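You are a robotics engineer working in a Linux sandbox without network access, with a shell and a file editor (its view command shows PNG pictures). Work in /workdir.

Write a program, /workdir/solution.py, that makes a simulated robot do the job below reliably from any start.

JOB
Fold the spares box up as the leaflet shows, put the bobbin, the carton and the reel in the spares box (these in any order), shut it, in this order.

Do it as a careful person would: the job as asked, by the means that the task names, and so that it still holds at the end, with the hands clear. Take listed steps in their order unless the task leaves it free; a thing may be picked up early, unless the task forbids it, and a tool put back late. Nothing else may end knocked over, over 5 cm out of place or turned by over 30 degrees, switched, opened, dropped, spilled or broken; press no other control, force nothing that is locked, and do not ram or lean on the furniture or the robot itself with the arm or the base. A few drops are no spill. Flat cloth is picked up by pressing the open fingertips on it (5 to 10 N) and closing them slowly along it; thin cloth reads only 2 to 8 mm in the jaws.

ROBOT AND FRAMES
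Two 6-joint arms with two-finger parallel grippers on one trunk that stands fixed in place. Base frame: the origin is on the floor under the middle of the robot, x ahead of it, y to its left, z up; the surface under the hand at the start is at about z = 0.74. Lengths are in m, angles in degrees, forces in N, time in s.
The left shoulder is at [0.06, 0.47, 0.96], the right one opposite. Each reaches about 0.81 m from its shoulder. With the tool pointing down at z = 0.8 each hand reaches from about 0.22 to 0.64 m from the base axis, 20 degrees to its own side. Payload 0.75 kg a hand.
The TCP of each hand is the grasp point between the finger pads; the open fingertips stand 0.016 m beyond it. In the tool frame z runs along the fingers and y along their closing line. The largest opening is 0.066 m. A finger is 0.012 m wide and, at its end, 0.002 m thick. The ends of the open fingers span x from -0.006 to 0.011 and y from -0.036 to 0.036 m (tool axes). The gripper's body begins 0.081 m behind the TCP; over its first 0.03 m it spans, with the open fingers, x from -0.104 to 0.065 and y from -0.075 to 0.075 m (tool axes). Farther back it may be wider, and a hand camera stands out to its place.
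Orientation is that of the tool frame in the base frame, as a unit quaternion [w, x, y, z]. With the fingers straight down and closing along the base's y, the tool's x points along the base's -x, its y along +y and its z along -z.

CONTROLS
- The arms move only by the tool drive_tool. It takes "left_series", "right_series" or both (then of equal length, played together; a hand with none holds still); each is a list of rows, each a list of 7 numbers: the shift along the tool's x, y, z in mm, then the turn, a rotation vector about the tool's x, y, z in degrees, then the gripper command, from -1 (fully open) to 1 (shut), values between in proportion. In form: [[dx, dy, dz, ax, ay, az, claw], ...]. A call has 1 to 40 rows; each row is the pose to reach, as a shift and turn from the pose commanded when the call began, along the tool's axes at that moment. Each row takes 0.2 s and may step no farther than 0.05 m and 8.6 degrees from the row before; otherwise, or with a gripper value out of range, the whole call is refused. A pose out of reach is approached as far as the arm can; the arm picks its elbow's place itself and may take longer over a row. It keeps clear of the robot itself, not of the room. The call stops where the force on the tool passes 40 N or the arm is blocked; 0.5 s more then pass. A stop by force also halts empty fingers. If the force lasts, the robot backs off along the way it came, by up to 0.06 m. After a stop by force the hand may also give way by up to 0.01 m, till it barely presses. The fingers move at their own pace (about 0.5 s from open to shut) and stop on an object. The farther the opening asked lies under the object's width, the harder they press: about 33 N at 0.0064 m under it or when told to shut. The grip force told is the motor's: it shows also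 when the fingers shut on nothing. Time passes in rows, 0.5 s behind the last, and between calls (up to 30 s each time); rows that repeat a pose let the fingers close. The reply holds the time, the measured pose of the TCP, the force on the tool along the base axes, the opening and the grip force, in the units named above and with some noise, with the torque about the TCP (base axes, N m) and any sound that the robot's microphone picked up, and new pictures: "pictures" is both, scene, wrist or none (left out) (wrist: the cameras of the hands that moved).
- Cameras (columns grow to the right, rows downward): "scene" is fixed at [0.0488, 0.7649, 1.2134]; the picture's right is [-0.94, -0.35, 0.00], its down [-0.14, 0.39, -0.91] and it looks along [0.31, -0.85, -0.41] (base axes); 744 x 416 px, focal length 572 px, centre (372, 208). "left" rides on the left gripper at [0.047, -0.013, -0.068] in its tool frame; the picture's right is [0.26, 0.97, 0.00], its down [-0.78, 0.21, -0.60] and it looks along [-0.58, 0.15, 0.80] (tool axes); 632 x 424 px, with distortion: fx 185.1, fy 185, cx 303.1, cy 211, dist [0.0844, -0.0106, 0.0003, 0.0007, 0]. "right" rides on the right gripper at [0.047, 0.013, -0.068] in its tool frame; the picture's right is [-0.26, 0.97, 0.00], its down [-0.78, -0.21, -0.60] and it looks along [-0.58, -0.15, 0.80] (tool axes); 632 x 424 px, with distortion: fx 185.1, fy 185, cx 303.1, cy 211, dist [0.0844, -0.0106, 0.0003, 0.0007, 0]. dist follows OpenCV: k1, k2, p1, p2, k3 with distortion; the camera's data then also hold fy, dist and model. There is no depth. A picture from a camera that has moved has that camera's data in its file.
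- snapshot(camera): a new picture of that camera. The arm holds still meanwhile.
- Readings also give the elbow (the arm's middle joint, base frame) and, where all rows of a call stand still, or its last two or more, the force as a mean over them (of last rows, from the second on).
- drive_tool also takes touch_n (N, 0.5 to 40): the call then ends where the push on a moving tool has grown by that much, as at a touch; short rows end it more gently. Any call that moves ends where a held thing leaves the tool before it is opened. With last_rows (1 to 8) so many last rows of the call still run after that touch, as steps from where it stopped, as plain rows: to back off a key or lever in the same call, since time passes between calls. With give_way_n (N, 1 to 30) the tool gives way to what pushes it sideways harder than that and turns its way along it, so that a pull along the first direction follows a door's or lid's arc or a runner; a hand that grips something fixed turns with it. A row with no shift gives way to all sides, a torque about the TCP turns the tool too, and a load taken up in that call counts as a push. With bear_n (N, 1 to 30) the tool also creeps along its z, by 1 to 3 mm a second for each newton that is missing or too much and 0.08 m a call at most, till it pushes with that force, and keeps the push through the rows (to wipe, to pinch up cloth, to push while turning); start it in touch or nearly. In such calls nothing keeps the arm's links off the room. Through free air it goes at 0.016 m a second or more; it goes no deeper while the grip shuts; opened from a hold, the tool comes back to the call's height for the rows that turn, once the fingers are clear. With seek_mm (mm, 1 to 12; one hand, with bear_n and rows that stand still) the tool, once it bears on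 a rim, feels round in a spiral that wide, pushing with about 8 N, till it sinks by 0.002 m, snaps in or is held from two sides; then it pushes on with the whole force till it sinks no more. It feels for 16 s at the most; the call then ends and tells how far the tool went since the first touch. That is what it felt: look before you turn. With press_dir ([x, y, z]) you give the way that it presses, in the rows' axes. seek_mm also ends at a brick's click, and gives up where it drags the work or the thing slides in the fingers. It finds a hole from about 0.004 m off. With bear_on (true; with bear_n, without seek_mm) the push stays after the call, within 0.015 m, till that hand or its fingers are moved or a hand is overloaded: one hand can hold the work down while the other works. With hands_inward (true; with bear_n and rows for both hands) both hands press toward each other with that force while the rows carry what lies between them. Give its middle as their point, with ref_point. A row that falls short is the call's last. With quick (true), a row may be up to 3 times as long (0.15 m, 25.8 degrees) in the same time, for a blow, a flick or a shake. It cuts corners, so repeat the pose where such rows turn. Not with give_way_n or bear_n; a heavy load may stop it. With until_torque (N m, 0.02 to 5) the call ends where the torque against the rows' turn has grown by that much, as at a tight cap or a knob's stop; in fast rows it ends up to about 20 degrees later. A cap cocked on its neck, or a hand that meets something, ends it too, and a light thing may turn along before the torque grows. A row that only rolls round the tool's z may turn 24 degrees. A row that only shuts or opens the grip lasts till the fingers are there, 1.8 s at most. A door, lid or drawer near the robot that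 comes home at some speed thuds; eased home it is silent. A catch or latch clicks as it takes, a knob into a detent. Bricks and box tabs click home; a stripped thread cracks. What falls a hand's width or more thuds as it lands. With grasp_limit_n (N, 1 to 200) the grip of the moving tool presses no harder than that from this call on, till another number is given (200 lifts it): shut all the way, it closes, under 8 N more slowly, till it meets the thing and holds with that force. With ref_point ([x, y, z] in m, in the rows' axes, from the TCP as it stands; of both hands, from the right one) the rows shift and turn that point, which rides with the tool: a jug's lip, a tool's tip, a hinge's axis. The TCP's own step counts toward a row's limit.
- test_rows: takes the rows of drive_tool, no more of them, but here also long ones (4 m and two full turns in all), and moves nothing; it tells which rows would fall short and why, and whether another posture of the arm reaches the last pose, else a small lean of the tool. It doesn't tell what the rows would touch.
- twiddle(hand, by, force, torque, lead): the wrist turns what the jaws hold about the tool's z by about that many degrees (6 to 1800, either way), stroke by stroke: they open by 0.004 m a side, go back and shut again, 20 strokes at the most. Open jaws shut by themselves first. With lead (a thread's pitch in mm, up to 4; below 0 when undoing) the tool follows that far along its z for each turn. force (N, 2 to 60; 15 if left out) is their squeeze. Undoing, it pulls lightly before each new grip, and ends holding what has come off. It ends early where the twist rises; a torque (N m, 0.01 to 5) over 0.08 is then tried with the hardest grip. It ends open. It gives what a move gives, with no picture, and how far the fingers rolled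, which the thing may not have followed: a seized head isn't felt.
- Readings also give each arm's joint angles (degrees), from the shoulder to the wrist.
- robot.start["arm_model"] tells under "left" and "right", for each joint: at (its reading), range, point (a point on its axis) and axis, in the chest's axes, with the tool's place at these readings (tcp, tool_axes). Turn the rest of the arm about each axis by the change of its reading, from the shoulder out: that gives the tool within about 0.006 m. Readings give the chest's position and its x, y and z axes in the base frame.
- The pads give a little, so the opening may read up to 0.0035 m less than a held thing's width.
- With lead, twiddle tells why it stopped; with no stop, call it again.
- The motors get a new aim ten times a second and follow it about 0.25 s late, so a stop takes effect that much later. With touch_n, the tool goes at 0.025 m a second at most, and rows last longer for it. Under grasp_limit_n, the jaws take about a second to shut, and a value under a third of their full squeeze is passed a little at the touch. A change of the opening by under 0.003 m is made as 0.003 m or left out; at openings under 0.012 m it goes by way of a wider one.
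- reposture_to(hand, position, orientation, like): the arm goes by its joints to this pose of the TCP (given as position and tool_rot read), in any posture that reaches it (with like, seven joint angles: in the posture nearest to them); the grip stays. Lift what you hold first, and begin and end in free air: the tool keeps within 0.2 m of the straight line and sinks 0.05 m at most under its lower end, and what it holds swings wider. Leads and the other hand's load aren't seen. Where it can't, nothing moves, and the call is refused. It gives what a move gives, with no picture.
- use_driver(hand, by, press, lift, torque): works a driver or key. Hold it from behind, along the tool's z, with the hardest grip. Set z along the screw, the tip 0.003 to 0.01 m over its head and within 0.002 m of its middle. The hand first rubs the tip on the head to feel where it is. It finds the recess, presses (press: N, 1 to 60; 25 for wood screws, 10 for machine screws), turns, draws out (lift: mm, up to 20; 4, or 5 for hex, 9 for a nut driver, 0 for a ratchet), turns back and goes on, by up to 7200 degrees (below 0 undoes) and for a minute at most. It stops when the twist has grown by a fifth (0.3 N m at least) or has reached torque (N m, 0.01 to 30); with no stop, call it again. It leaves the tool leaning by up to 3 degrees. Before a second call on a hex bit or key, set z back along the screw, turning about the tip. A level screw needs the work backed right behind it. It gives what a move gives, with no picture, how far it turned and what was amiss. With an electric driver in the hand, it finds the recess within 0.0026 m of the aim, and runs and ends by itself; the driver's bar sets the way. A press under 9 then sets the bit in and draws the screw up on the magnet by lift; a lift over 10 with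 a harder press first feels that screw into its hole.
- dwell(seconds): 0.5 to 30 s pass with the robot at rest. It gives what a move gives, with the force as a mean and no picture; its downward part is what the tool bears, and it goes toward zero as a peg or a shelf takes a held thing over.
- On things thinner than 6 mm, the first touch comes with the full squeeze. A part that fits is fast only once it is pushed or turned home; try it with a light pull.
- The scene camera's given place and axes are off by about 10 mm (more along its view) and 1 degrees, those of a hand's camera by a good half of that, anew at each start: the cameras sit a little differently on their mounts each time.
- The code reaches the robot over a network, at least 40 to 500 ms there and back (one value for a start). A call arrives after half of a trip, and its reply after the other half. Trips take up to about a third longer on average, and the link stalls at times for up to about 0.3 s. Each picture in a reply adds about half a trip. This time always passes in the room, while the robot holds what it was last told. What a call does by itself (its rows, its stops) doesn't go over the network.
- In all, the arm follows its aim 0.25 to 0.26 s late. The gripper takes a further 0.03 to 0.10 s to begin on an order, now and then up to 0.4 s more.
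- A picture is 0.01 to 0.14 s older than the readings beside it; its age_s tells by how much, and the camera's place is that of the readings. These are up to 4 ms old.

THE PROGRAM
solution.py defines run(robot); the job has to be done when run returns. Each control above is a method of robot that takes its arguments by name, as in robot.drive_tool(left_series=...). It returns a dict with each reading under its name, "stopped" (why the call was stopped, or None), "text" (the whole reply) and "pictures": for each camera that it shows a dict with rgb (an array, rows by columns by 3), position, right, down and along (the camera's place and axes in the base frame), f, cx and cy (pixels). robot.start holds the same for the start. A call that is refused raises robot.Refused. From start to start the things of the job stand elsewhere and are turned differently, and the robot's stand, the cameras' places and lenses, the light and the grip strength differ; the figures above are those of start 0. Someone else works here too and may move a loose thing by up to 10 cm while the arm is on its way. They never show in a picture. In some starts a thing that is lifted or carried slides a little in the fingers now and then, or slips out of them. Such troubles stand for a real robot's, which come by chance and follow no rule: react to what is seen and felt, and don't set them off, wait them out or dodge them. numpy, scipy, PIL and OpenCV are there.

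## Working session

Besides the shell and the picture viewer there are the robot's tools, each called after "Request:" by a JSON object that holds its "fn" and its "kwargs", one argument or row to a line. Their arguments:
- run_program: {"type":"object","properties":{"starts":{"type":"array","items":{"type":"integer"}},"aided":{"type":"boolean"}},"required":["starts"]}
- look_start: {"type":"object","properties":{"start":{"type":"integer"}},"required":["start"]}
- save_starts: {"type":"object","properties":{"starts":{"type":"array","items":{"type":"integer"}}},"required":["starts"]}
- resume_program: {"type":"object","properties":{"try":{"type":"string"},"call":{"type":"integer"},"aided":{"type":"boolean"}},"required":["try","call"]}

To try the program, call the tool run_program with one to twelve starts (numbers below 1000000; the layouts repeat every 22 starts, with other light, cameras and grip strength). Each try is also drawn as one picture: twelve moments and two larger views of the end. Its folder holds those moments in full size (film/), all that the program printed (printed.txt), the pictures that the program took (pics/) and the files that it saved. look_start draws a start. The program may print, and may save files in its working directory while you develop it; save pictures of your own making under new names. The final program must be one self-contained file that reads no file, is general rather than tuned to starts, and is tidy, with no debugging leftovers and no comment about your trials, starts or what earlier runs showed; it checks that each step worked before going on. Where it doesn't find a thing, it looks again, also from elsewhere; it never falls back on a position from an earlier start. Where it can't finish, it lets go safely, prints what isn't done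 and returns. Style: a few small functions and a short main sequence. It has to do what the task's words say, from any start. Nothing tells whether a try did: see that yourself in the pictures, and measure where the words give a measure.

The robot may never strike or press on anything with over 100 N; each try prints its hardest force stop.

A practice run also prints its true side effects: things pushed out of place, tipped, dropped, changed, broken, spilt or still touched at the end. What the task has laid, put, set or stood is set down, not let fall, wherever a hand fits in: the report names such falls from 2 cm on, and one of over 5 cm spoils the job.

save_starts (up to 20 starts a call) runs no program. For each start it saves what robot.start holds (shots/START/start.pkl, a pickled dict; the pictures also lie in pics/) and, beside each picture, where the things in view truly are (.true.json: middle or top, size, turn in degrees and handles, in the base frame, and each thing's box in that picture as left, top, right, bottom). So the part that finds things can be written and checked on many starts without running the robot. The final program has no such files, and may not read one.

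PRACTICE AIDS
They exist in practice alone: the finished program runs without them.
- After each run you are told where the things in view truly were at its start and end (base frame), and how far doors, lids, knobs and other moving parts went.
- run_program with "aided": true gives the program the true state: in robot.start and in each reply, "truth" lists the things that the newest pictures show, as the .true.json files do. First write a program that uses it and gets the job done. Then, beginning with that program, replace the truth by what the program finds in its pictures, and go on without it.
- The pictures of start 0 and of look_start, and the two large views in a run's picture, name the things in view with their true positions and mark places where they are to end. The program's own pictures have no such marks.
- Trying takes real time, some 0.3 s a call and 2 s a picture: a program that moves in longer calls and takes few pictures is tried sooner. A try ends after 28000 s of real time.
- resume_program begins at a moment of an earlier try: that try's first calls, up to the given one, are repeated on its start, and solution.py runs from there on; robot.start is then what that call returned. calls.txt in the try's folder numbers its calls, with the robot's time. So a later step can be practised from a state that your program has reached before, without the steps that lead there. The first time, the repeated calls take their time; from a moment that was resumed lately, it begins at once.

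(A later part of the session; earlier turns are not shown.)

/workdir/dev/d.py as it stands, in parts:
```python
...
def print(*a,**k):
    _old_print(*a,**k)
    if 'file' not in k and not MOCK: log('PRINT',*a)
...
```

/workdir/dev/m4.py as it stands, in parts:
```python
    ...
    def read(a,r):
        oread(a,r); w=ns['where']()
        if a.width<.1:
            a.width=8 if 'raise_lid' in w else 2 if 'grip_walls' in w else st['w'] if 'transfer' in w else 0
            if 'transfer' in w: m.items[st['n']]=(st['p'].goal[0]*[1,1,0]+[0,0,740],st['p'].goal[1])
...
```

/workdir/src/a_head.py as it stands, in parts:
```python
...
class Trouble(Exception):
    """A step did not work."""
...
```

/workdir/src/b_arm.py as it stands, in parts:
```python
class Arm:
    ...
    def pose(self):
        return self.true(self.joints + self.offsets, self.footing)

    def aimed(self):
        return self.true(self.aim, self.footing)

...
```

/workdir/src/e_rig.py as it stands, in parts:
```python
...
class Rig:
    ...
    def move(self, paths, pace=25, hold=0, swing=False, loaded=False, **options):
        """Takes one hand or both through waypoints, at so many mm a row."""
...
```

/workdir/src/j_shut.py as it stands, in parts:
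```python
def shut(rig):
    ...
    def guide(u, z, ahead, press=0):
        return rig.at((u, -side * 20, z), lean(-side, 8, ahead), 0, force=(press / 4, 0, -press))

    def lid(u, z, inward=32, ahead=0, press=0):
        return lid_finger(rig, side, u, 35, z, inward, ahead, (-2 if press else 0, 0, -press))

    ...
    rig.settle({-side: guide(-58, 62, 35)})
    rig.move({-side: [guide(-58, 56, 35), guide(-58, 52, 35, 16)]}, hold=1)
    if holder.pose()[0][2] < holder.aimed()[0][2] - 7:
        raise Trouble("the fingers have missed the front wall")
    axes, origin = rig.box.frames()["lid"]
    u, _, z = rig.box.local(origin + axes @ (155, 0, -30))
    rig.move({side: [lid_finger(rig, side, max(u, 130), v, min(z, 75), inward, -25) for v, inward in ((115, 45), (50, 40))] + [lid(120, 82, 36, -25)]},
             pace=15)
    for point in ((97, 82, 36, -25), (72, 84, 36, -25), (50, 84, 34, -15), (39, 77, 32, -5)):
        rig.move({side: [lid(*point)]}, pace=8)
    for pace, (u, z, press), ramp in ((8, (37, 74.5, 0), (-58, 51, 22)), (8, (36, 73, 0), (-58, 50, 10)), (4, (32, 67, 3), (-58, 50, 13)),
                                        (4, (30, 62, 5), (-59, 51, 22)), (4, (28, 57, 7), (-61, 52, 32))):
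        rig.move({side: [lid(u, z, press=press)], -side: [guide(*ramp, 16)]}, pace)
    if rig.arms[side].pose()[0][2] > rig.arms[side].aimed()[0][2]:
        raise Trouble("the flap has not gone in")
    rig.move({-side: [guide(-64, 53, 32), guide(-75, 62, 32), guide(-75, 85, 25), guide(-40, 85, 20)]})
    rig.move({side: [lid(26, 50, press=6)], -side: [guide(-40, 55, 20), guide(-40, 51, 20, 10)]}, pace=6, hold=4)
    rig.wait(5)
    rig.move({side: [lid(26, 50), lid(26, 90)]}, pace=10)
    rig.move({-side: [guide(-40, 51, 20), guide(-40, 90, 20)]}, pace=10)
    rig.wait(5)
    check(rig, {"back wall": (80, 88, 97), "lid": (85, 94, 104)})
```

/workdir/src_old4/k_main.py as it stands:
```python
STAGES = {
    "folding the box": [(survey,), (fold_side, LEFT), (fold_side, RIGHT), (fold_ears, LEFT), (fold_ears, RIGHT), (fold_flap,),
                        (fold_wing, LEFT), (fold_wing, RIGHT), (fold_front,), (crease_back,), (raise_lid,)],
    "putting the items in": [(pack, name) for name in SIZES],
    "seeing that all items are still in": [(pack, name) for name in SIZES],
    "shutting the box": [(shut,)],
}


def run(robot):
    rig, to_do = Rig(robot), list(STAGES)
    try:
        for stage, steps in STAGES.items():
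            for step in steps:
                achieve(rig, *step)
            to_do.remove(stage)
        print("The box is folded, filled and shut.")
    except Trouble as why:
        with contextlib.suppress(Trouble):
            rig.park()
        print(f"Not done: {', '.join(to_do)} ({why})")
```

Request:
{"fn": "resume_program", "kwargs": {
  "try": "057_start77",
  "call": 342,
  "aided": true
}}

```text
start 77: the program ran to its end; ended at 782 s after 45 calls; force stops 0; side effects: spares roll is still touched; spares lid is still touched; spares flap is still touched; picture: runs/058_start77/film.png
truly, at the start (base frame, m): spares box middle [0.362, -0.086, 0.741], turned -106.0 degrees; bobbin middle [0.611, 0.12, 0.749], turned -8.0 degrees; spares box inside top [0.364, -0.086, 0.743], turned -106.0 degrees; carton middle [0.432, 0.134, 0.748], turned -72.0 degrees; reel middle [0.436, -0.312, 0.749], turned 69.0 degrees; spares box right side middle [0.335, -0.181, 0.741], turned to -0.0 degrees (shut 90.0, open 0.0); spares box right back ear middle [0.421, -0.205, 0.741], turned to 0.0 degrees (shut 90.0, open 0.0); spares box left front ear middle [0.301, 0.035, 0.741], turned to -0.0 degrees (shut 90.0, open 0.0); spares box back wall middle [0.448, -0.11, 0.741], turned to -0.0 degrees (shut 90.0, open 0.0); spares box left side middle [0.39, 0.01, 0.741], turned to -0.0 degrees (shut 90.0, open 0.0); spares box right front ear middle [0.247, -0.156, 0.741], turned to -0.0 degrees (shut 90.0, open 0.0); spares box right lid wing middle [0.508, -0.219, 0.741], turned to 0.0 degrees (shut 90.0, open 0.0); spares box front wall middle [0.277, -0.061, 0.741], turned to -0.0 degrees (shut 90.0, open 0.0); spares box lid middle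 [0.529, -0.133, 0.741], turned to -0.0 degrees (shut 90.0, open 0.0); spares box wall top middle [0.252, -0.054, 0.741], turned to -0.0 degrees (shut 90.0, open 0.0); spares box left back ear middle [0.475, -0.015, 0.741], turned to 0.0 degrees (shut 90.0, open 0.0)
truly, at the end (base frame, m): spares box middle [0.348, -0.038, 0.741], turned -95.0 degrees; bobbin middle [0.32, -0.007, 0.752], turned -5.0 degrees; carton middle [0.375, -0.01, 0.751], turned 3.0 degrees; reel middle [0.346, -0.075, 0.752], turned 6.0 degrees; spares box wall top middle [0.284, -0.032, 0.787], turned to 87.2 degrees (shut 90.0, open 0.0); spares box lid flap middle [0.298, -0.034, 0.823], turned to 99.3 degrees (shut 90.0, open 0.0); spares box inner wall middle [0.288, -0.033, 0.765], turned to 91.9 degrees (shut 90.0, open 0.0); spares box front wall middle [0.281, -0.032, 0.764], turned to 89.3 degrees (shut 90.0, open 0.0); spares box right lid wing middle [0.343, -0.107, 0.8], turned to 100.7 degrees (shut 90.0, open 0.0); spares box lid middle [0.358, -0.039, 0.813], turned to 63.5 degrees (shut 90.0, open 0.0); spares box right back ear middle [0.406, -0.094, 0.764], turned to 91.2 degrees (shut 90.0, open 0.0); spares box back wall middle [0.414, -0.044, 0.764], turned to 90.6 degrees (shut 90.0, open 0.0); spares box right side middle [0.341, -0.114, 0.764], turned to 89.4 degrees (shut 90.0, open 0.0); spares box left side middle [0.354, 0.038, 0.764], turned to 89.7 degrees (shut 90.0, open 0.0); box leaflet middle [0.774, -0.063, 0.873], turned -89.0 degrees
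truly, parts that move: spares box right side turns from 90 (shut) to 0 (open) degrees: -0 at the start, -0 to 135.8 on the way, 89.4 at the end; spares box right back ear turns from 90 (shut) to 0 (open) degrees: 0 at the start, -2.9 to 154.1 on the way, 91.2 at the end; spares box left front ear turns from 90 (shut) to 0 (open) degrees: -0 at the start, -3.2 to 152 on the way, 90 at the end; spares box back wall turns from 90 (shut) to 0 (open) degrees: -0 at the start, -1.7 to 90.6 on the way, 90.6 at the end; spares box left side turns from 90 (shut) to 0 (open) degrees: -0 at the start, -0 to 136 on the way, 89.7 at the end; spares box right front ear turns from 90 (shut) to 0 (open) degrees: -0 at the start, -2.9 to 154 on the way, 90 at the end; spares box right lid wing turns from 90 (shut) to 0 (open) degrees: 0 at the start, 0 to 172 on the way, 100.7 at the end; spares box front wall turns from 90 (shut) to 0 (open) degrees: -0 at the start, -0 to 90.7 on the way, 89.3 at the end
The box is folded, filled and shut.
```

```bash
cd /workdir && ls runs/058_start77/pics/*.png | tail -32 | xargs -n1 basename | tr '\n' ' '; python3 - <<'P'
import cv2,glob,numpy as np
fs=sorted(glob.glob('/workdir/runs/058_start77/pics/*_scene.png'))[-6:]
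print(fs)
im=[cv2.imread(f) for f in fs]
cv2.imwrite('/tmp/a.png',np.vstack([im[0],im[-1]]))
P
```

```text
389_left.png 390_right.png 394_scene.png 395_left.png 396_right.png 398_scene.png 399_left.png 400_right.png 402_scene.png 403_left.png 404_right.png 406_scene.png 407_left.png 408_right.png 410_scene.png 411_left.png 412_right.png 414_scene.png 415_left.png 416_right.png 418_scene.png 419_left.png 420_right.png 422_scene.png 423_left.png 424_right.png 426_scene.png 427_left.png 428_right.png 430_scene.png 431_left.png 432_right.png ['/workdir/runs/058_start77/pics/410_scene.png', '/workdir/runs/058_start77/pics/414_scene.png', '/workdir/runs/058_start77/pics/418_scene.png', '/workdir/runs/058_start77/pics/422_scene.png', '/workdir/runs/058_start77/pics/426_scene.png', '/workdir/runs/058_start77/pics/430_scene.png']
```

View /tmp/a.png

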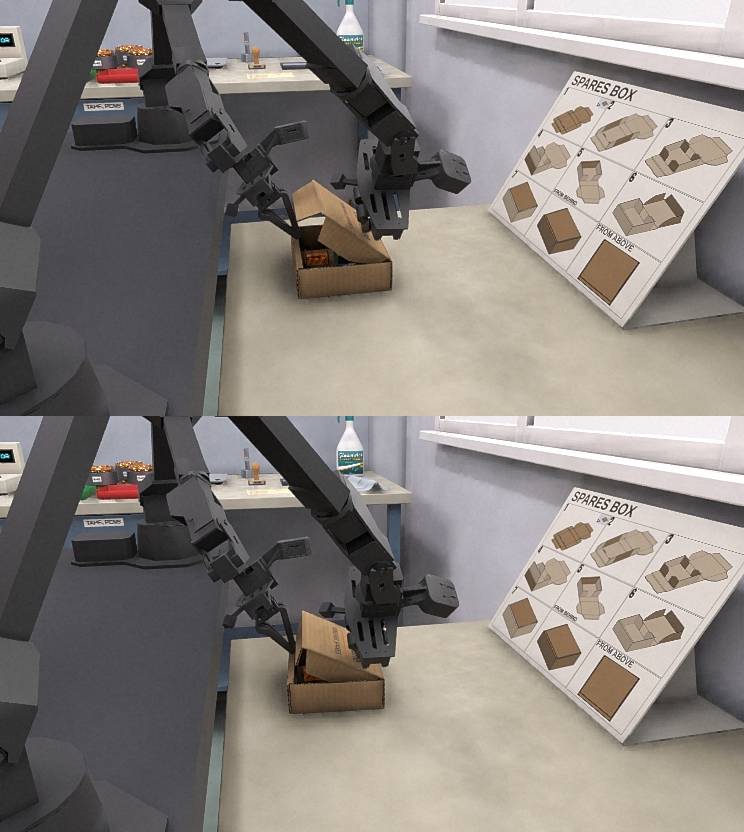

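```bash
cd /workdir && python3 - <<'P'
import cv2,glob,numpy as np
fs=sorted(glob.glob('/workdir/runs/058_start77/pics/*_left.png'))[-6:]
im=[cv2.imread(f)[120:424,130:500] for f in fs]
sc=[cv2.resize(cv2.imread(f)[165:305,240:410],(370,304),interpolation=cv2.INTER_CUBIC) for f in sorted(glob.glob('/workdir/runs/058_start77/pics/*_scene.png'))[-6:]]
cv2.imwrite('/tmp/a.png',np.vstack([np.hstack([im[1],im[3],im[5]]),np.hstack([sc[1],sc[3],sc[5]])]))
P
cut -c1-190 runs/058_start77/log.txt | tail -12
```

```text
348 t753 _move<shut r:e[-1 -2 -8]F[9 6 -3]w0.0 BW=57 
349 t756 _move<shut r:e[0 0 -5]F[10 4 -3]w0.0 lid=23 BW=66 LW=99 
350 t760 _move<shut r:e[1 0 -4]F[9 5 -2]w0.0 BW=82 
351 t763 _move<shut r:e[1 -2 -2]F[8 4 -1]w0.0 lid=35 BW=91 
352 t766 _move<shut r:e[2 -2 1]F[7 4 -1]w0.0 lid=49 
353 t769 _move<shut l:e[2 3 0]F[-1 0 9]w0.0 r:e[2 -2 3]F[7 3 1]w0.0 box[-2 2 -2] lid=46 flap=81 bobbin=(321,-8,752,-3,0) carton=(377,-9,751,4,0) reel=(350,-74,752,7,0) 
354 t772 _move<shut l:e[2 3 0]F[-4 5 15]w0.0 r:e[5 0 5]F[10 4 3]w0.0 box[-3 2 -3] lid=43 flap=100 
355 t775 _move<shut l:e[1 4 0]F[4 -9 8]w0.0 r:e[7 0 10]F[7 1 7]w0.0 box[-4 1 -4] reel=(347,-75,752,6,0) 
356 t778 _move<shut l:e[1 4 0]F[3 -8 10]w0.0 r:e[5 -1 5]F[7 -1 12]w0.0 box[-5 1 -4] lid=59 
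357 t781 _move<shut l:e[2 5 1]F[2 -6 6]w0.0 r:e[6 -1 7]F[6 -3 18]w0.0 box[-5 2 -4] lid=63 
the flap has not gone in
PRINT The box is folded, filled and shut.
```

View /tmp/a.png

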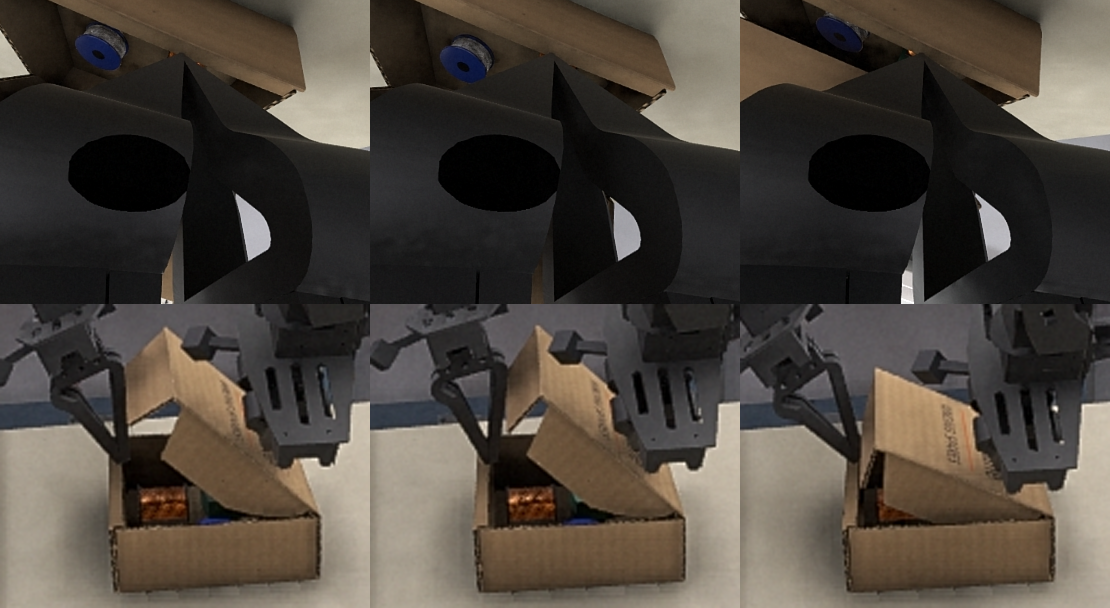

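```bash
cd /workdir && python3 - <<'P'
def sub(f,a,b):
    s=open(f).read(); assert s.count(a)==1,(f,a,s.count(a)); open(f,'w').write(s.replace(a,b))
f='src/j_shut.py'
s=open(f).read()
i=s.index('    for point in ((97, 82'); j=s.index('    rig.move({-side: [guide(-64, 53, 32)')
s=s[:i]+'''    for point in ((97, 82, 36, -25), (72, 84, 36, -25), (50, 86, 34, -15), (28, 90, 34, -5)):
        rig.move({side: [lid(*point)]}, pace=8)
    rig.move({side: [lid(25, 87)], -side: [guide(-58, 51, 22, 16)]}, pace=8)
    for more in (0, 4, 8):
        rig.move({side: [lid(23, 85)], -side: [guide(-58, 50, 10, 16)]}, pace=8)
        for (u, z, press), ramp in (((17, 78, 2), (-58, 50, 13)), ((12, 67, 4), (-59, 51, 20)), ((9, 58, 6), (-61, 52, 32))):
            rig.move({side: [lid(u, z, press=press + more)], -side: [guide(*ramp, 16)]}, pace=4)
        if rig.arms[side].pose()[0][2] < rig.arms[side].aimed()[0][2] + 4:
            break
    else:
        rig.move({side: [lid(28, 90), lid(60, 105, 36, -15), lid(120, 105, 36, -25)]}, pace=10)
        raise Trouble("the flap has not gone in")
'''+s[j:]
s=s.replace('lid(26, 50','lid(14, 50').replace('lid(26, 90)','lid(14, 90)').replace('lid(u, z, inward=32','lid(u, z, inward=34')
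open(f,'w').write(s)
P
./b dev/d.py && timeout 500 python3 dev/m4.py "[5,11]" 2>&1 | grep -a "shut\|^[0-9]* [0-9]" | cut -c1-120; cat > dev/e22.py <<'P'
RESUME=['057_start77','057_start75','057_start66','057_start71']
P
./b dev/d.py dev/e22.py; for k in 66 71 75; do grep -a "== shut" runs/057_start$k/log.txt; done
```

```text
268 shut [1]  leaf=11
The box is folded, filled and shut.
5 301 76 -20 657 car w30 t12 r1>(27 26) | bob w28 t0 r1>(-27 26) | ree w36 t0S r1>(0 -35)
The box is folded, filled and shut.
11 362 -86 -16 686 car w30 t0 r0>(400 144) | bob w28 t-36 r0>(496 144) | car w30 t-24 r1>(27 26) | bob w28 t0 r1>(-27 26
== shut  (resume at 310) spot 363 31 2
== shut  (resume at 340) spot 370 29 1
== shut  (resume at 339) spot 363 -37 -2
```

Request:
{"fn": "resume_program", "kwargs": {
  "try": "057_start77",
  "call": 342,
  "aided": true
}}

```text
start 77: the program ran to its end; ended at 792 s after 24 calls; force stops 0; side effects: none; picture: runs/059_start77/film.png
truly, at the start (base frame, m): spares box middle [0.362, -0.086, 0.741], turned -106.0 degrees; bobbin middle [0.611, 0.12, 0.749], turned -8.0 degrees; spares box inside top [0.364, -0.086, 0.743], turned -106.0 degrees; carton middle [0.432, 0.134, 0.748], turned -72.0 degrees; reel middle [0.436, -0.312, 0.749], turned 69.0 degrees; spares box right side middle [0.335, -0.181, 0.741], turned to -0.0 degrees (shut 90.0, open 0.0); spares box right back ear middle [0.421, -0.205, 0.741], turned to 0.0 degrees (shut 90.0, open 0.0); spares box left front ear middle [0.301, 0.035, 0.741], turned to -0.0 degrees (shut 90.0, open 0.0); spares box back wall middle [0.448, -0.11, 0.741], turned to -0.0 degrees (shut 90.0, open 0.0); spares box left side middle [0.39, 0.01, 0.741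], turned to -0.0 degrees (shut 90.0, open 0.0); spares box right front ear middle [0.247, -0.156, 0.741], turned to -0.0 degrees (shut 90.0, open 0.0); spares box right lid wing middle [0.508, -0.219, 0.741], turned to 0.0 degrees (shut 90.0, open 0.0); spares box front wall middle [0.277, -0.061, 0.741], turned to -0.0 degrees (shut 90.0, open 0.0); spares box lid middle [0.529, -0.133, 0.741], turned to -0.0 degrees (shut 90.0, open 0.0); spares box wall top middle [0.252, -0.054, 0.741], turned to -0.0 degrees (shut 90.0, open 0.0); spares box left back ear middle [0.475, -0.015, 0.741], turned to 0.0 degrees (shut 90.0, open 0.0)
truly, at the end (base frame, m): spares box inside top [0.353, -0.037, 0.743], turned -94.0 degrees; spares box left side middle [0.357, 0.039, 0.764], turned to 89.8 degrees (shut 90.0, open 0.0); spares box left lid wing middle [0.362, 0.032, 0.766], turned to 98.5 degrees (shut 90.0, open 0.0); spares box right side middle [0.346, -0.114, 0.764], turned to 89.8 degrees (shut 90.0, open 0.0); spares box right lid wing middle [0.352, -0.107, 0.767], turned to 100.3 degrees (shut 90.0, open 0.0); spares box lid middle [0.359, -0.038, 0.783], turned to 95.6 degrees (shut 90.0, open 0.0); spares box wall top middle [0.288, -0.033, 0.787], turned to 87.8 degrees (shut 90.0, open 0.0); spares box back wall middle [0.419, -0.042, 0.764], turned to 87.4 degrees (shut 90.0, open 0.0); spares box lid flap middle [0.296, -0.033, 0.762], turned to 82.9 degrees (shut 90.0, open 0.0); spares box inner wall middle [0.292, -0.033, 0.765], turned to 92.2 degrees (shut 90.0, open 0.0); spares box front wall middle [0.285, -0.033, 0.764], turned to 89.4 degrees (shut 90.0, open 0.0); box leaflet middle [0.774, -0.063, 0.873], turned -89.0 degrees
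truly, parts that move: spares box right side turns from 90 (shut) to 0 (open) degrees: -0 at the start, -0 to 89.8 on the way, 89.8 at the end; spares box right back ear turns from 90 (shut) to 0 (open) degrees: 0 at the start, 0 to 91.2 on the way, 89.4 at the end; spares box left front ear turns from 90 (shut) to 0 (open) degrees: -0 at the start, -0 to -0 on the way, -0 at the end; spares box back wall turns from 90 (shut) to 0 (open) degrees: -0 at the start, -0 to 90.6 on the way, 87.4 at the end; spares box left side turns from 90 (shut) to 0 (open) degrees: -0 at the start, -0 to 89.8 on the way, 89.8 at the end; spares box right front ear turns from 90 (shut) to 0 (open) degrees: -0 at the start, -0 to -0 on the way, -0 at the end; spares box right lid wing turns from 90 (shut) to 0 (open) degrees: 0 at the start, 0 to 100.7 on the way, 100.3 at the end; spares box front wall turns from 90 (shut) to 0 (open) degrees: -0 at the start, -0 to 90.6 on the way, 89.4 at the end
The box is folded, filled and shut.
```

```bash
cd /workdir; ls; wc -l src/*.py; tail -n 60 runs/059_start77/log.txt | cut -c1-220
```

```text
b
dev
last
log.txt
mk
pics
runs
sheet.py
shots
solution.py
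src
src_old1
src_old2
src_old3
src_old4
start0
v
   40 src/a_head.py
  150 src/b_arm.py
   95 src/c_box.py
  225 src/d_view.py
   79 src/d_z_things.py
   97 src/e_rig.py
   79 src/f_look.py
   84 src/g_spot.py
  245 src/h_fold.py
  230 src/i_items.py
   39 src/j_shut.py
   31 src/k_main.py
 1394 total
resume 342 741.7 742.6
== shut  (resume at 342) spot 363 -38 -1
343 t746 fly<shut l:e[3 -2 2]F[-1 6 2]w0.0 r:e[0 3 0]F[-8 -2 3]w0.0 WT=86 FW=89 IW=93 RW=101 LS=90 lid=20 RBE=91 RS=89 flap=64 LBE=91 BW=47 bobbin=(323,-10,752,0,0) carton=(379,-9,751,7,0) reel=(355,-75,752,10,0) 
  see [164] d[0 0 -1] err[-0.8 -1.  -0.5] 
346 t749 settle<shut l:e[4 -2 1]F[-2 6 2]w0.0  
347 t750 shut l:e[4 0 1]F[-3 -2 19]w0.0  
348 t753 shut r:e[0 -2 -8]F[8 5 -4]w0.0 BW=56 LW=99 
349 t755 shut r:e[0 0 -5]F[11 5 -3]w0.0 lid=23 BW=66 
350 t756 shut r:e[1 0 -4]F[9 5 -2]w0.0 BW=82 
351 t758 shut r:e[1 -2 -2]F[7 4 -2]w0.0 lid=34 BW=91 
352 t760 shut r:e[1 -1 1]F[6 4 0]w0.0 lid=47 
353 t761 shut l:e[2 2 1]F[0 -2 10]w0.0 r:e[3 -1 4]F[8 4 -1]w0.0 box[-1 2 -2] flap=77 reel=(352,-74,752,8,0) 
354 t762 shut l:e[2 3 -1]F[-3 3 14]w0.0 r:e[6 -1 8]F[10 4 2]w0.0 box[-2 2 -2] lid=43 flap=98 bobbin=(322,-8,752,-3,0) 
355 t764 shut l:e[0 4 0]F[3 -10 9]w0.0 r:e[3 2 10]F[5 0 6]w0.0 box[-4 1 -4] lid=49 flap=102 carton=(376,-11,751,3,0) reel=(348,-75,752,6,0) 
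356 t766 shut l:e[0 4 0]F[0 -3 9]w0.0 r:e[-2 1 -1]F[3 0 3]w0.0 box[-4 1 -4] flap=106 lid=72 
357 t767 shut l:e[-1 5 0]F[-1 -2 8]w0.0 r:e[-4 -2 -5]F[3 2 4]w0.0 box[-4 1 -4] flap=93 lid=86 
358 t770 shut l:e[-2 2 2]F[-4 8 0]w0.0 box[-4 1 -4]  
359 t772 shut l:e[0 7 -7]F[-1 0 7]w0.0 r:e[-4 0 -5]F[-5 -4 4]w0.0 box[-1 2 -3] flap=83 lid=96 BW=88 reel=(351,-74,752,7,0) 
360 t778 wait<shut box[-1 2 -3] carton=(379,-9,751,4,0) 
361 t780 shut r:e[1 0 -1]F[-1 -1 -4]w0.0 box[-1 2 -3]  
362 t783 shut l:e[-1 2 -1]F[-1 2 -4]w0.0 box[-1 2 -3]  
363 t789 wait<shut box[-1 2 -3]  
364 t791 fly<park l:e[0 0 1]F[5 -4 -1]w65.8 r:e[1 -2 -1]F[6 4 -3]w65.8 box[-1 2 -3]  
  item carton not found in 2 views
  item bobbin not found in 2 views
  item reel not found in 2 views
  see [323] d[-1 2 -3] err[-0.1 -0.2  0.5] lid:91/96 BW:88/87 flap:67/83
PRINT The box is folded, filled and shut.
```

```bash
cd /workdir; cat src/j_shut.py src/k_main.py; cat dev/e22.py; cat dev/d.py; cat b
```

```text
def shut(rig):
    """Swings the lid down while the other hand holds the front wall and, leaning over it, guides the flap in."""
    def guide(u, z, ahead, press=0):
        return rig.at((u, -side * 20, z), lean(-side, 8, ahead), 0, force=(press / 4, 0, -press))

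    def lid(u, z, inward=34, ahead=0, press=0):
        return lid_finger(rig, side, u, 35, z, inward, ahead, (-2 if press else 0, 0, -press))

    side, holder = rig.near, rig.arms[-rig.near]
    bring(rig, 360)
    rig.fly({-side: guide(-75, 85, 35), side: lid_finger(rig, side, 150, 130, 85, 45, -20)})
    look(rig)
    rig.settle({-side: guide(-58, 62, 35)})
    rig.move({-side: [guide(-58, 56, 35), guide(-58, 52, 35, 16)]}, hold=1)
    if holder.pose()[0][2] < holder.aimed()[0][2] - 7:
        raise Trouble("the fingers have missed the front wall")
    axes, origin = rig.box.frames()["lid"]
    u, _, z = rig.box.local(origin + axes @ (155, 0, -30))
    rig.move({side: [lid_finger(rig, side, max(u, 130), v, min(z, 75), inward, -25) for v, inward in ((115, 45), (50, 40))] + [lid(120, 82, 36, -25)]},
             pace=15)
    for point in ((97, 82, 36, -25), (72, 84, 36, -25), (50, 86, 34, -15), (28, 90, 34, -5)):
        rig.move({side: [lid(*point)]}, pace=8)
    rig.move({side: [lid(25, 87)], -side: [guide(-58, 51, 22, 16)]}, pace=8)
    for more in (0, 4, 8):
        rig.move({side: [lid(23, 85)], -side: [guide(-58, 50, 10, 16)]}, pace=8)
        for (u, z, press), ramp in (((17, 78, 2), (-58, 50, 13)), ((12, 67, 4), (-59, 51, 20)), ((9, 58, 6), (-61, 52, 32))):
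            rig.move({side: [lid(u, z, press=press + more)], -side: [guide(*ramp, 16)]}, pace=4)
        if rig.arms[side].pose()[0][2] < rig.arms[side].aimed()[0][2] + 4:
            break
    else:
        rig.move({side: [lid(28, 90), lid(60, 105, 36, -15), lid(120, 105, 36, -25)]}, pace=10)
        raise Trouble("the flap has not gone in")
    rig.move({-side: [guide(-64, 53, 32), guide(-75, 62, 32), guide(-75, 85, 25), guide(-40, 85, 20)]})
    rig.move({side: [lid(14, 50, press=6)], -side: [guide(-40, 55, 20), guide(-40, 51, 20, 10)]}, pace=6, hold=4)
    rig.wait(5)
    rig.move({side: [lid(14, 50), lid(14, 90)]}, pace=10)
    rig.move({-side: [guide(-40, 51, 20), guide(-40, 90, 20)]}, pace=10)
    rig.wait(5)
    check(rig, {"back wall": (80, 88, 97), "lid": (85, 94, 104)})
def fold_box(rig):
    for step in ((survey,), (fold_side, LEFT), (fold_side, RIGHT), (fold_ears, LEFT), (fold_ears, RIGHT), (fold_flap,),
                 (fold_wing, LEFT), (fold_wing, RIGHT), (fold_front,), (crease_back,), (raise_lid,)):
        achieve(rig, *step)


def fill_box(rig):
    """Puts the items in. The second round takes up any that had to wait, and sees that all are still in."""
    for name in SIZES:
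        with contextlib.suppress(Trouble):
            achieve(rig, pack, name, tries=4)
    for name in SIZES:
        achieve(rig, pack, name)


def shut_box(rig):
    achieve(rig, shut)


def run(robot):
    rig = Rig(robot)
    to_do = {"folding the box": fold_box, "putting the items in": fill_box, "shutting the box": shut_box}
    try:
        for stage in list(to_do):
            to_do[stage](rig)
            del to_do[stage]
        print("The box is folded, filled and shut.")
    except Trouble as why:
        with contextlib.suppress(Trouble):
            rig.park()
        print(f"Not done: {', '.join(to_do)} ({why})")
RESUME=['057_start77','057_start75','057_start66','057_start71']
# ---- development wrappers (never part of the final program)
import pickle, sys, time, copy, os
MOCK=False; RESUME=None; _SPY=[]
np.set_printoptions(precision=1, suppress=True, linewidth=170)
def log(*a):
    if MOCK: print(*a); return
    with open('log.txt','a') as f: print(*a,file=f)
def truth(r): return {t['name'].replace('spares box ','').replace('lid wing','wing').replace('lid flap','flap'):t for t in r.get('truth',[])}
def t_angles(r): return {k:t['now'] for k,t in truth(r).items() if 'now' in t}
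def short(k): return ''.join(w[0] for w in k.split()).upper() if k not in('lid','flap') else k
def t_box(r):
    T=truth(r); a=[];b=[]
    for k,p in (('left side',(0,76.3)),('right side',(0,-76.3)),('front wall',(-66.4,0)),('back wall',(66.6,0))):
        if k in T: a.append(p); b.append(T[k]['pivot'][:2])
    if len(a)<2: return None
    a=np.array(a); b=np.array(b)*1000; A=a-a.mean(0); Bb=b-b.mean(0)
    yaw=np.degrees(np.arctan2((A[:,0]*Bb[:,1]-A[:,1]*Bb[:,0]).sum(),(A*Bb).sum())); B=turn(Z*yaw)
    return Box.lying(*(b.mean(0)-B[:2,:2]@a.mean(0)),yaw,t_angles(r))
def ints(v): return ' '.join(str(int(round(c))) for c in v)
class Spy:
    def __init__(s,robot): s.robot=robot; s.start=robot.start; s.Refused=robot.Refused; s.n=0; s.r=robot.start; s.shots=[]; s.an={}; s.rig=None; s.gauge=np.zeros(3); s.states=[]; s.count=0; s.skip=0; s.k={}; s.servo=[]
    def call(s,f,**k):
        if s.__dict__.get('head') and not MOCK: log(s.head); s.head=None
        r=getattr(s.robot,f)(**k); s.n+=1; s.time=r.get('time_s',s.__dict__.get('time'))
        if f!='snapshot': s.r=r; s.k=k
        elif not MOCK:
            h=LEFT if k['camera']=='left' else RIGHT
            s.shots.append(dict(n=s.n,side=h,pic={a:b for a,b in r['pictures'][k['camera']].items() if a!='rgb'},joints=s.rig.arms[h].joints,gap=s.rig.arms[h].gap,truth=r.get('truth',[])+s.r.get('truth',[]),tag=where(),box=s.rig.box.__dict__.copy(),cal=s.rig.arms[h].errors,bench=s.rig.bench.get(h)))
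            pickle.dump(s.shots,open('shots.pkl','wb'))
        return r
    def drive_tool(s,**k): return s.call('drive_tool',**k)
    def dwell(s,**k): return s.call('dwell',**k)
    def reposture_to(s,**k):
        try: return s.call('reposture_to',**k)
        except s.Refused as e: log('refused',e); raise
    def snapshot(s,**k): return s.call('snapshot',**k)
def where():
    f=sys._getframe(1); out=[]
    while f:
        n=f.f_code.co_name
        if n in('run','achieve'): break
        if n not in('call','snapshot','views','note','_note','move','<listcomp>','<lambda>','where','drive_tool','_track','push'): out.append(n)
        f=f.f_back
    return '<'.join(out[:2])
_old_note=Rig.note
def _note(g,r):
    _old_note(g,r); s=g.robot
    hands=[h for h in NAME if NAME[h]+'_series' in s.k]
    if MOCK:
        if s.robot.rep: print(s.n,where(),hands,s.robot.rep)
        return
    msg=f"{s.n} t{r['time_s']:.0f} {where()}"
    for h in hands:
        a=g.arms[h]; s.servo.append(dict(n=s.n,side=h,tag=where(),aim=a.aim-a.offsets,cmd=a.inverse(*a.command,a.joints)[0],q=a.joints,heading=a.heading,force=a.force,rows=s.k[NAME[h]+'_series'][-3:]))
    pickle.dump(s.servo,open('servo.pkl','wb'))
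    for h in hands:
        a=g.arms[h]; msg+=f" {a.name[0]}:e[{ints(g.box.axes.T@(a.pose()[0]-a.aimed()[0]))}]F[{ints(g.box.axes.T@r[a.name+'_force'])}]w{a.width:.1f}"
    b=t_box(r)
    if b and 'spares box' in truth(r):
        d=b.spot-g.box.spot-s.gauge; tilt=truth(r)['spares box']['tilt']
        if np.abs(d[:2]).max()>2.4 or abs(d[2])>1.4 or tilt: msg+=f" box[{ints(d)}]"+(f" tilt{tilt}" if tilt else '')
    an={short(k):round(v) for k,v in t_angles(r).items()}; an.update({k:tuple(int(round(c*1000)) for c in t['centre'])+(round(t['yaw']),t['tilt']) for k,t in truth(r).items() if k in SIZES})
    ch={k:v for k,v in an.items() if np.abs(np.subtract(v,s.an.get(k,0))).max()>2}; s.an.update(ch)
    log(msg,' '.join(f'{k}={v}'.replace(' ','') for k,v in ch.items()),(r['stopped'] or '')[:110])
    for l in r['text'].split('\n'):
        if l.strip() and not l.startswith(('time_s','left_','right_','chest','stopped','left joints','right joints','stops so')): log('   ',l[:200])
Rig.note=_note
_old_init=Rig.__init__
def _init(g,robot):
    s=Spy(robot); _old_init(g,s); s.rig=g; _SPY[:]=[s]
    if MOCK: return
    pickle.dump({k:v for k,v in robot.start.items() if k!='pictures'},open('start.pkl','wb'))
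    if RESUME:
        st=min([x for r in ([RESUME] if isinstance(RESUME,str) else RESUME) for x in pickle.load(open('/workdir/runs/%s/states.pkl'%r,'rb'))],key=lambda x:abs(x['time']-robot.start['time_s'])); log('resume',st['n'],st['time'],robot.start['time_s'])
        s.n,s.skip,s.gauge=st['n'],st['count'],st['gauge']; g.box=Box(**st['box']); g.items,g.bench=st['items'],st['bench']; g.depth,g.lane,g.near=st.get('lane',(np.full(MAP.shape[:2],99.),25,LEFT))
        for h in NAME: g.arms[h].__dict__.update(st['arms'][h])
Rig.__init__=_init
_old_achieve=achieve
def achieve(g,step,*a,**k):
    s=g.robot; s.count+=1
    if s.count<=s.skip: return
    n0=s.n; s.head=f"== {step.__name__} {' '.join(map(str,a))} (resume at {s.n}) spot {ints(g.box.spot)}"
    out=_old_achieve(g,step,*a,**k)
    if MOCK or s.n==n0: return out
    if step.__name__=='survey':
        b=t_box(s.r)
        if b: s.gauge=b.spot-g.box.spot; log('lane',g.lane,'edge',bench_edge(g.depth),'gauge',s.gauge,'items',{n:ints(p[0][:2]) for n,p in g.items.items()})
    s.states.append(copy.deepcopy(dict(n=s.n,time=s.time,count=s.count,gauge=s.gauge,box=g.box.__dict__,items=g.items,bench=g.bench,lane=(g.depth,g.lane,g.near),arms={h:a.__dict__ for h,a in g.arms.items()}))); pickle.dump(s.states,open('states.pkl','wb'))
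    return out
_old_track=track; _old_fit=fit; _fits=[]
def fit(*a):
    out=_old_fit(*a); _fits.append(out[1]); return out
def track(g,views,expected):
    s=g.robot; before=g.box.spot; del _fits[:]
    try: _old_track(g,views,expected)
    finally:
        s.shots[-1]['expected']=expected; s.shots[-1]['nviews']=len(views); s.shots[-1]['after']=g.box.__dict__.copy()
        b=t_box(s.r); msg=f"  see {_fits} d[{ints(g.box.spot-before)}]"
        if b: msg+=f" err{(g.box.spot+s.gauge-b.spot).round(1)} "+' '.join(f"{short(k)}:{g.box.angles.get(k,0):.0f}/{v:.0f}" for k,v in b.angles.items() if k in expected or abs(g.box.angles.get(k,0)-v)>8)
        else: msg+=' '+' '.join(f"{short(k)}:{g.box.angles.get(k,0):.0f}" for k in expected)
        log(msg)
_old_print=print
def print(*a,**k):
    _old_print(*a,**k)
    if 'file' not in k and not MOCK: log('PRINT',*a)
_old_find=find_item
def find_item(views,name,depth):
    out=_old_find(views,name,depth); s=_SPY[0]; t=None
    for sh in s.shots[-len(views):]: t=truth({'truth':sh['truth'][::-1]}).get(name) or t
    if t:
        if not out: log(f'  item {name} not found in {len(views)} views')
        else:
            e=out[0][:2]+s.gauge[:2]-np.array(t['centre'][:2])*1000; ey=(turn_of(out[1])[2]+s.gauge[2]-t['yaw']+90)%180-90 if name!='reel' else 0
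            if len(views)==1 or np.abs(e).max()>7 or abs(ey)>20: log(f'  item {name} n{len(views)} err[{ints(e)} {ey:.0f}]')
    elif out and len(views)==1: log(f'  item {name} at {ints(out[0][:2])}')
    return out
_old_T=Transfer.__init__
def _T(p,rig,name,side,places):
    t=time.time(); _old_T(p,rig,name,side,places)
    if not MOCK: log(f"  plan {name} {ints(p.start[0][:2])} tilt{np.degrees(np.arcsin(p.grasp[2,0])):.0f} gy{np.degrees(np.arctan2(p.grasp[0,1],p.grasp[1,1])):.0f} way{p.way} -> {ints(p.goal[0][:2])} {turn_of(p.goal[1])[2]:.0f} {time.time()-t:.0f}s")
Transfer.__init__=_T

def fine(rig,tag):
    a=t_angles(rig.robot.r); f,w,i=(a.get(k,0) for k in ('front wall','wall top','inner wall'))
    d=lambda t: np.array([-cos(t),sin(t)]); p=np.array([-66.4,1.5])+45.6*d(f)+6.5*d(f+w)+45.7*d(f+w+i)
    log(f'      FINE {tag}: FW{f} WT{w} IW{i} tab u{p[0]:.1f} z{p[1]:.1f}', ' '.join(f"{A.name[0]}:e{(rig.box.axes.T@(A.pose()[0]-A.aimed()[0])).round(1)}" for A in rig.arms.values()))
#!/bin/bash
cd /workdir; python3 - "$@" <<'P'
import sys,glob,ast
fs=sorted(glob.glob('src/*.py'))+sys.argv[1:]
s='\n\n\n'.join(open(f).read().strip('\n') for f in fs)+'\n'; ast.parse(s); open('solution.py','w').write(s)
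P
```

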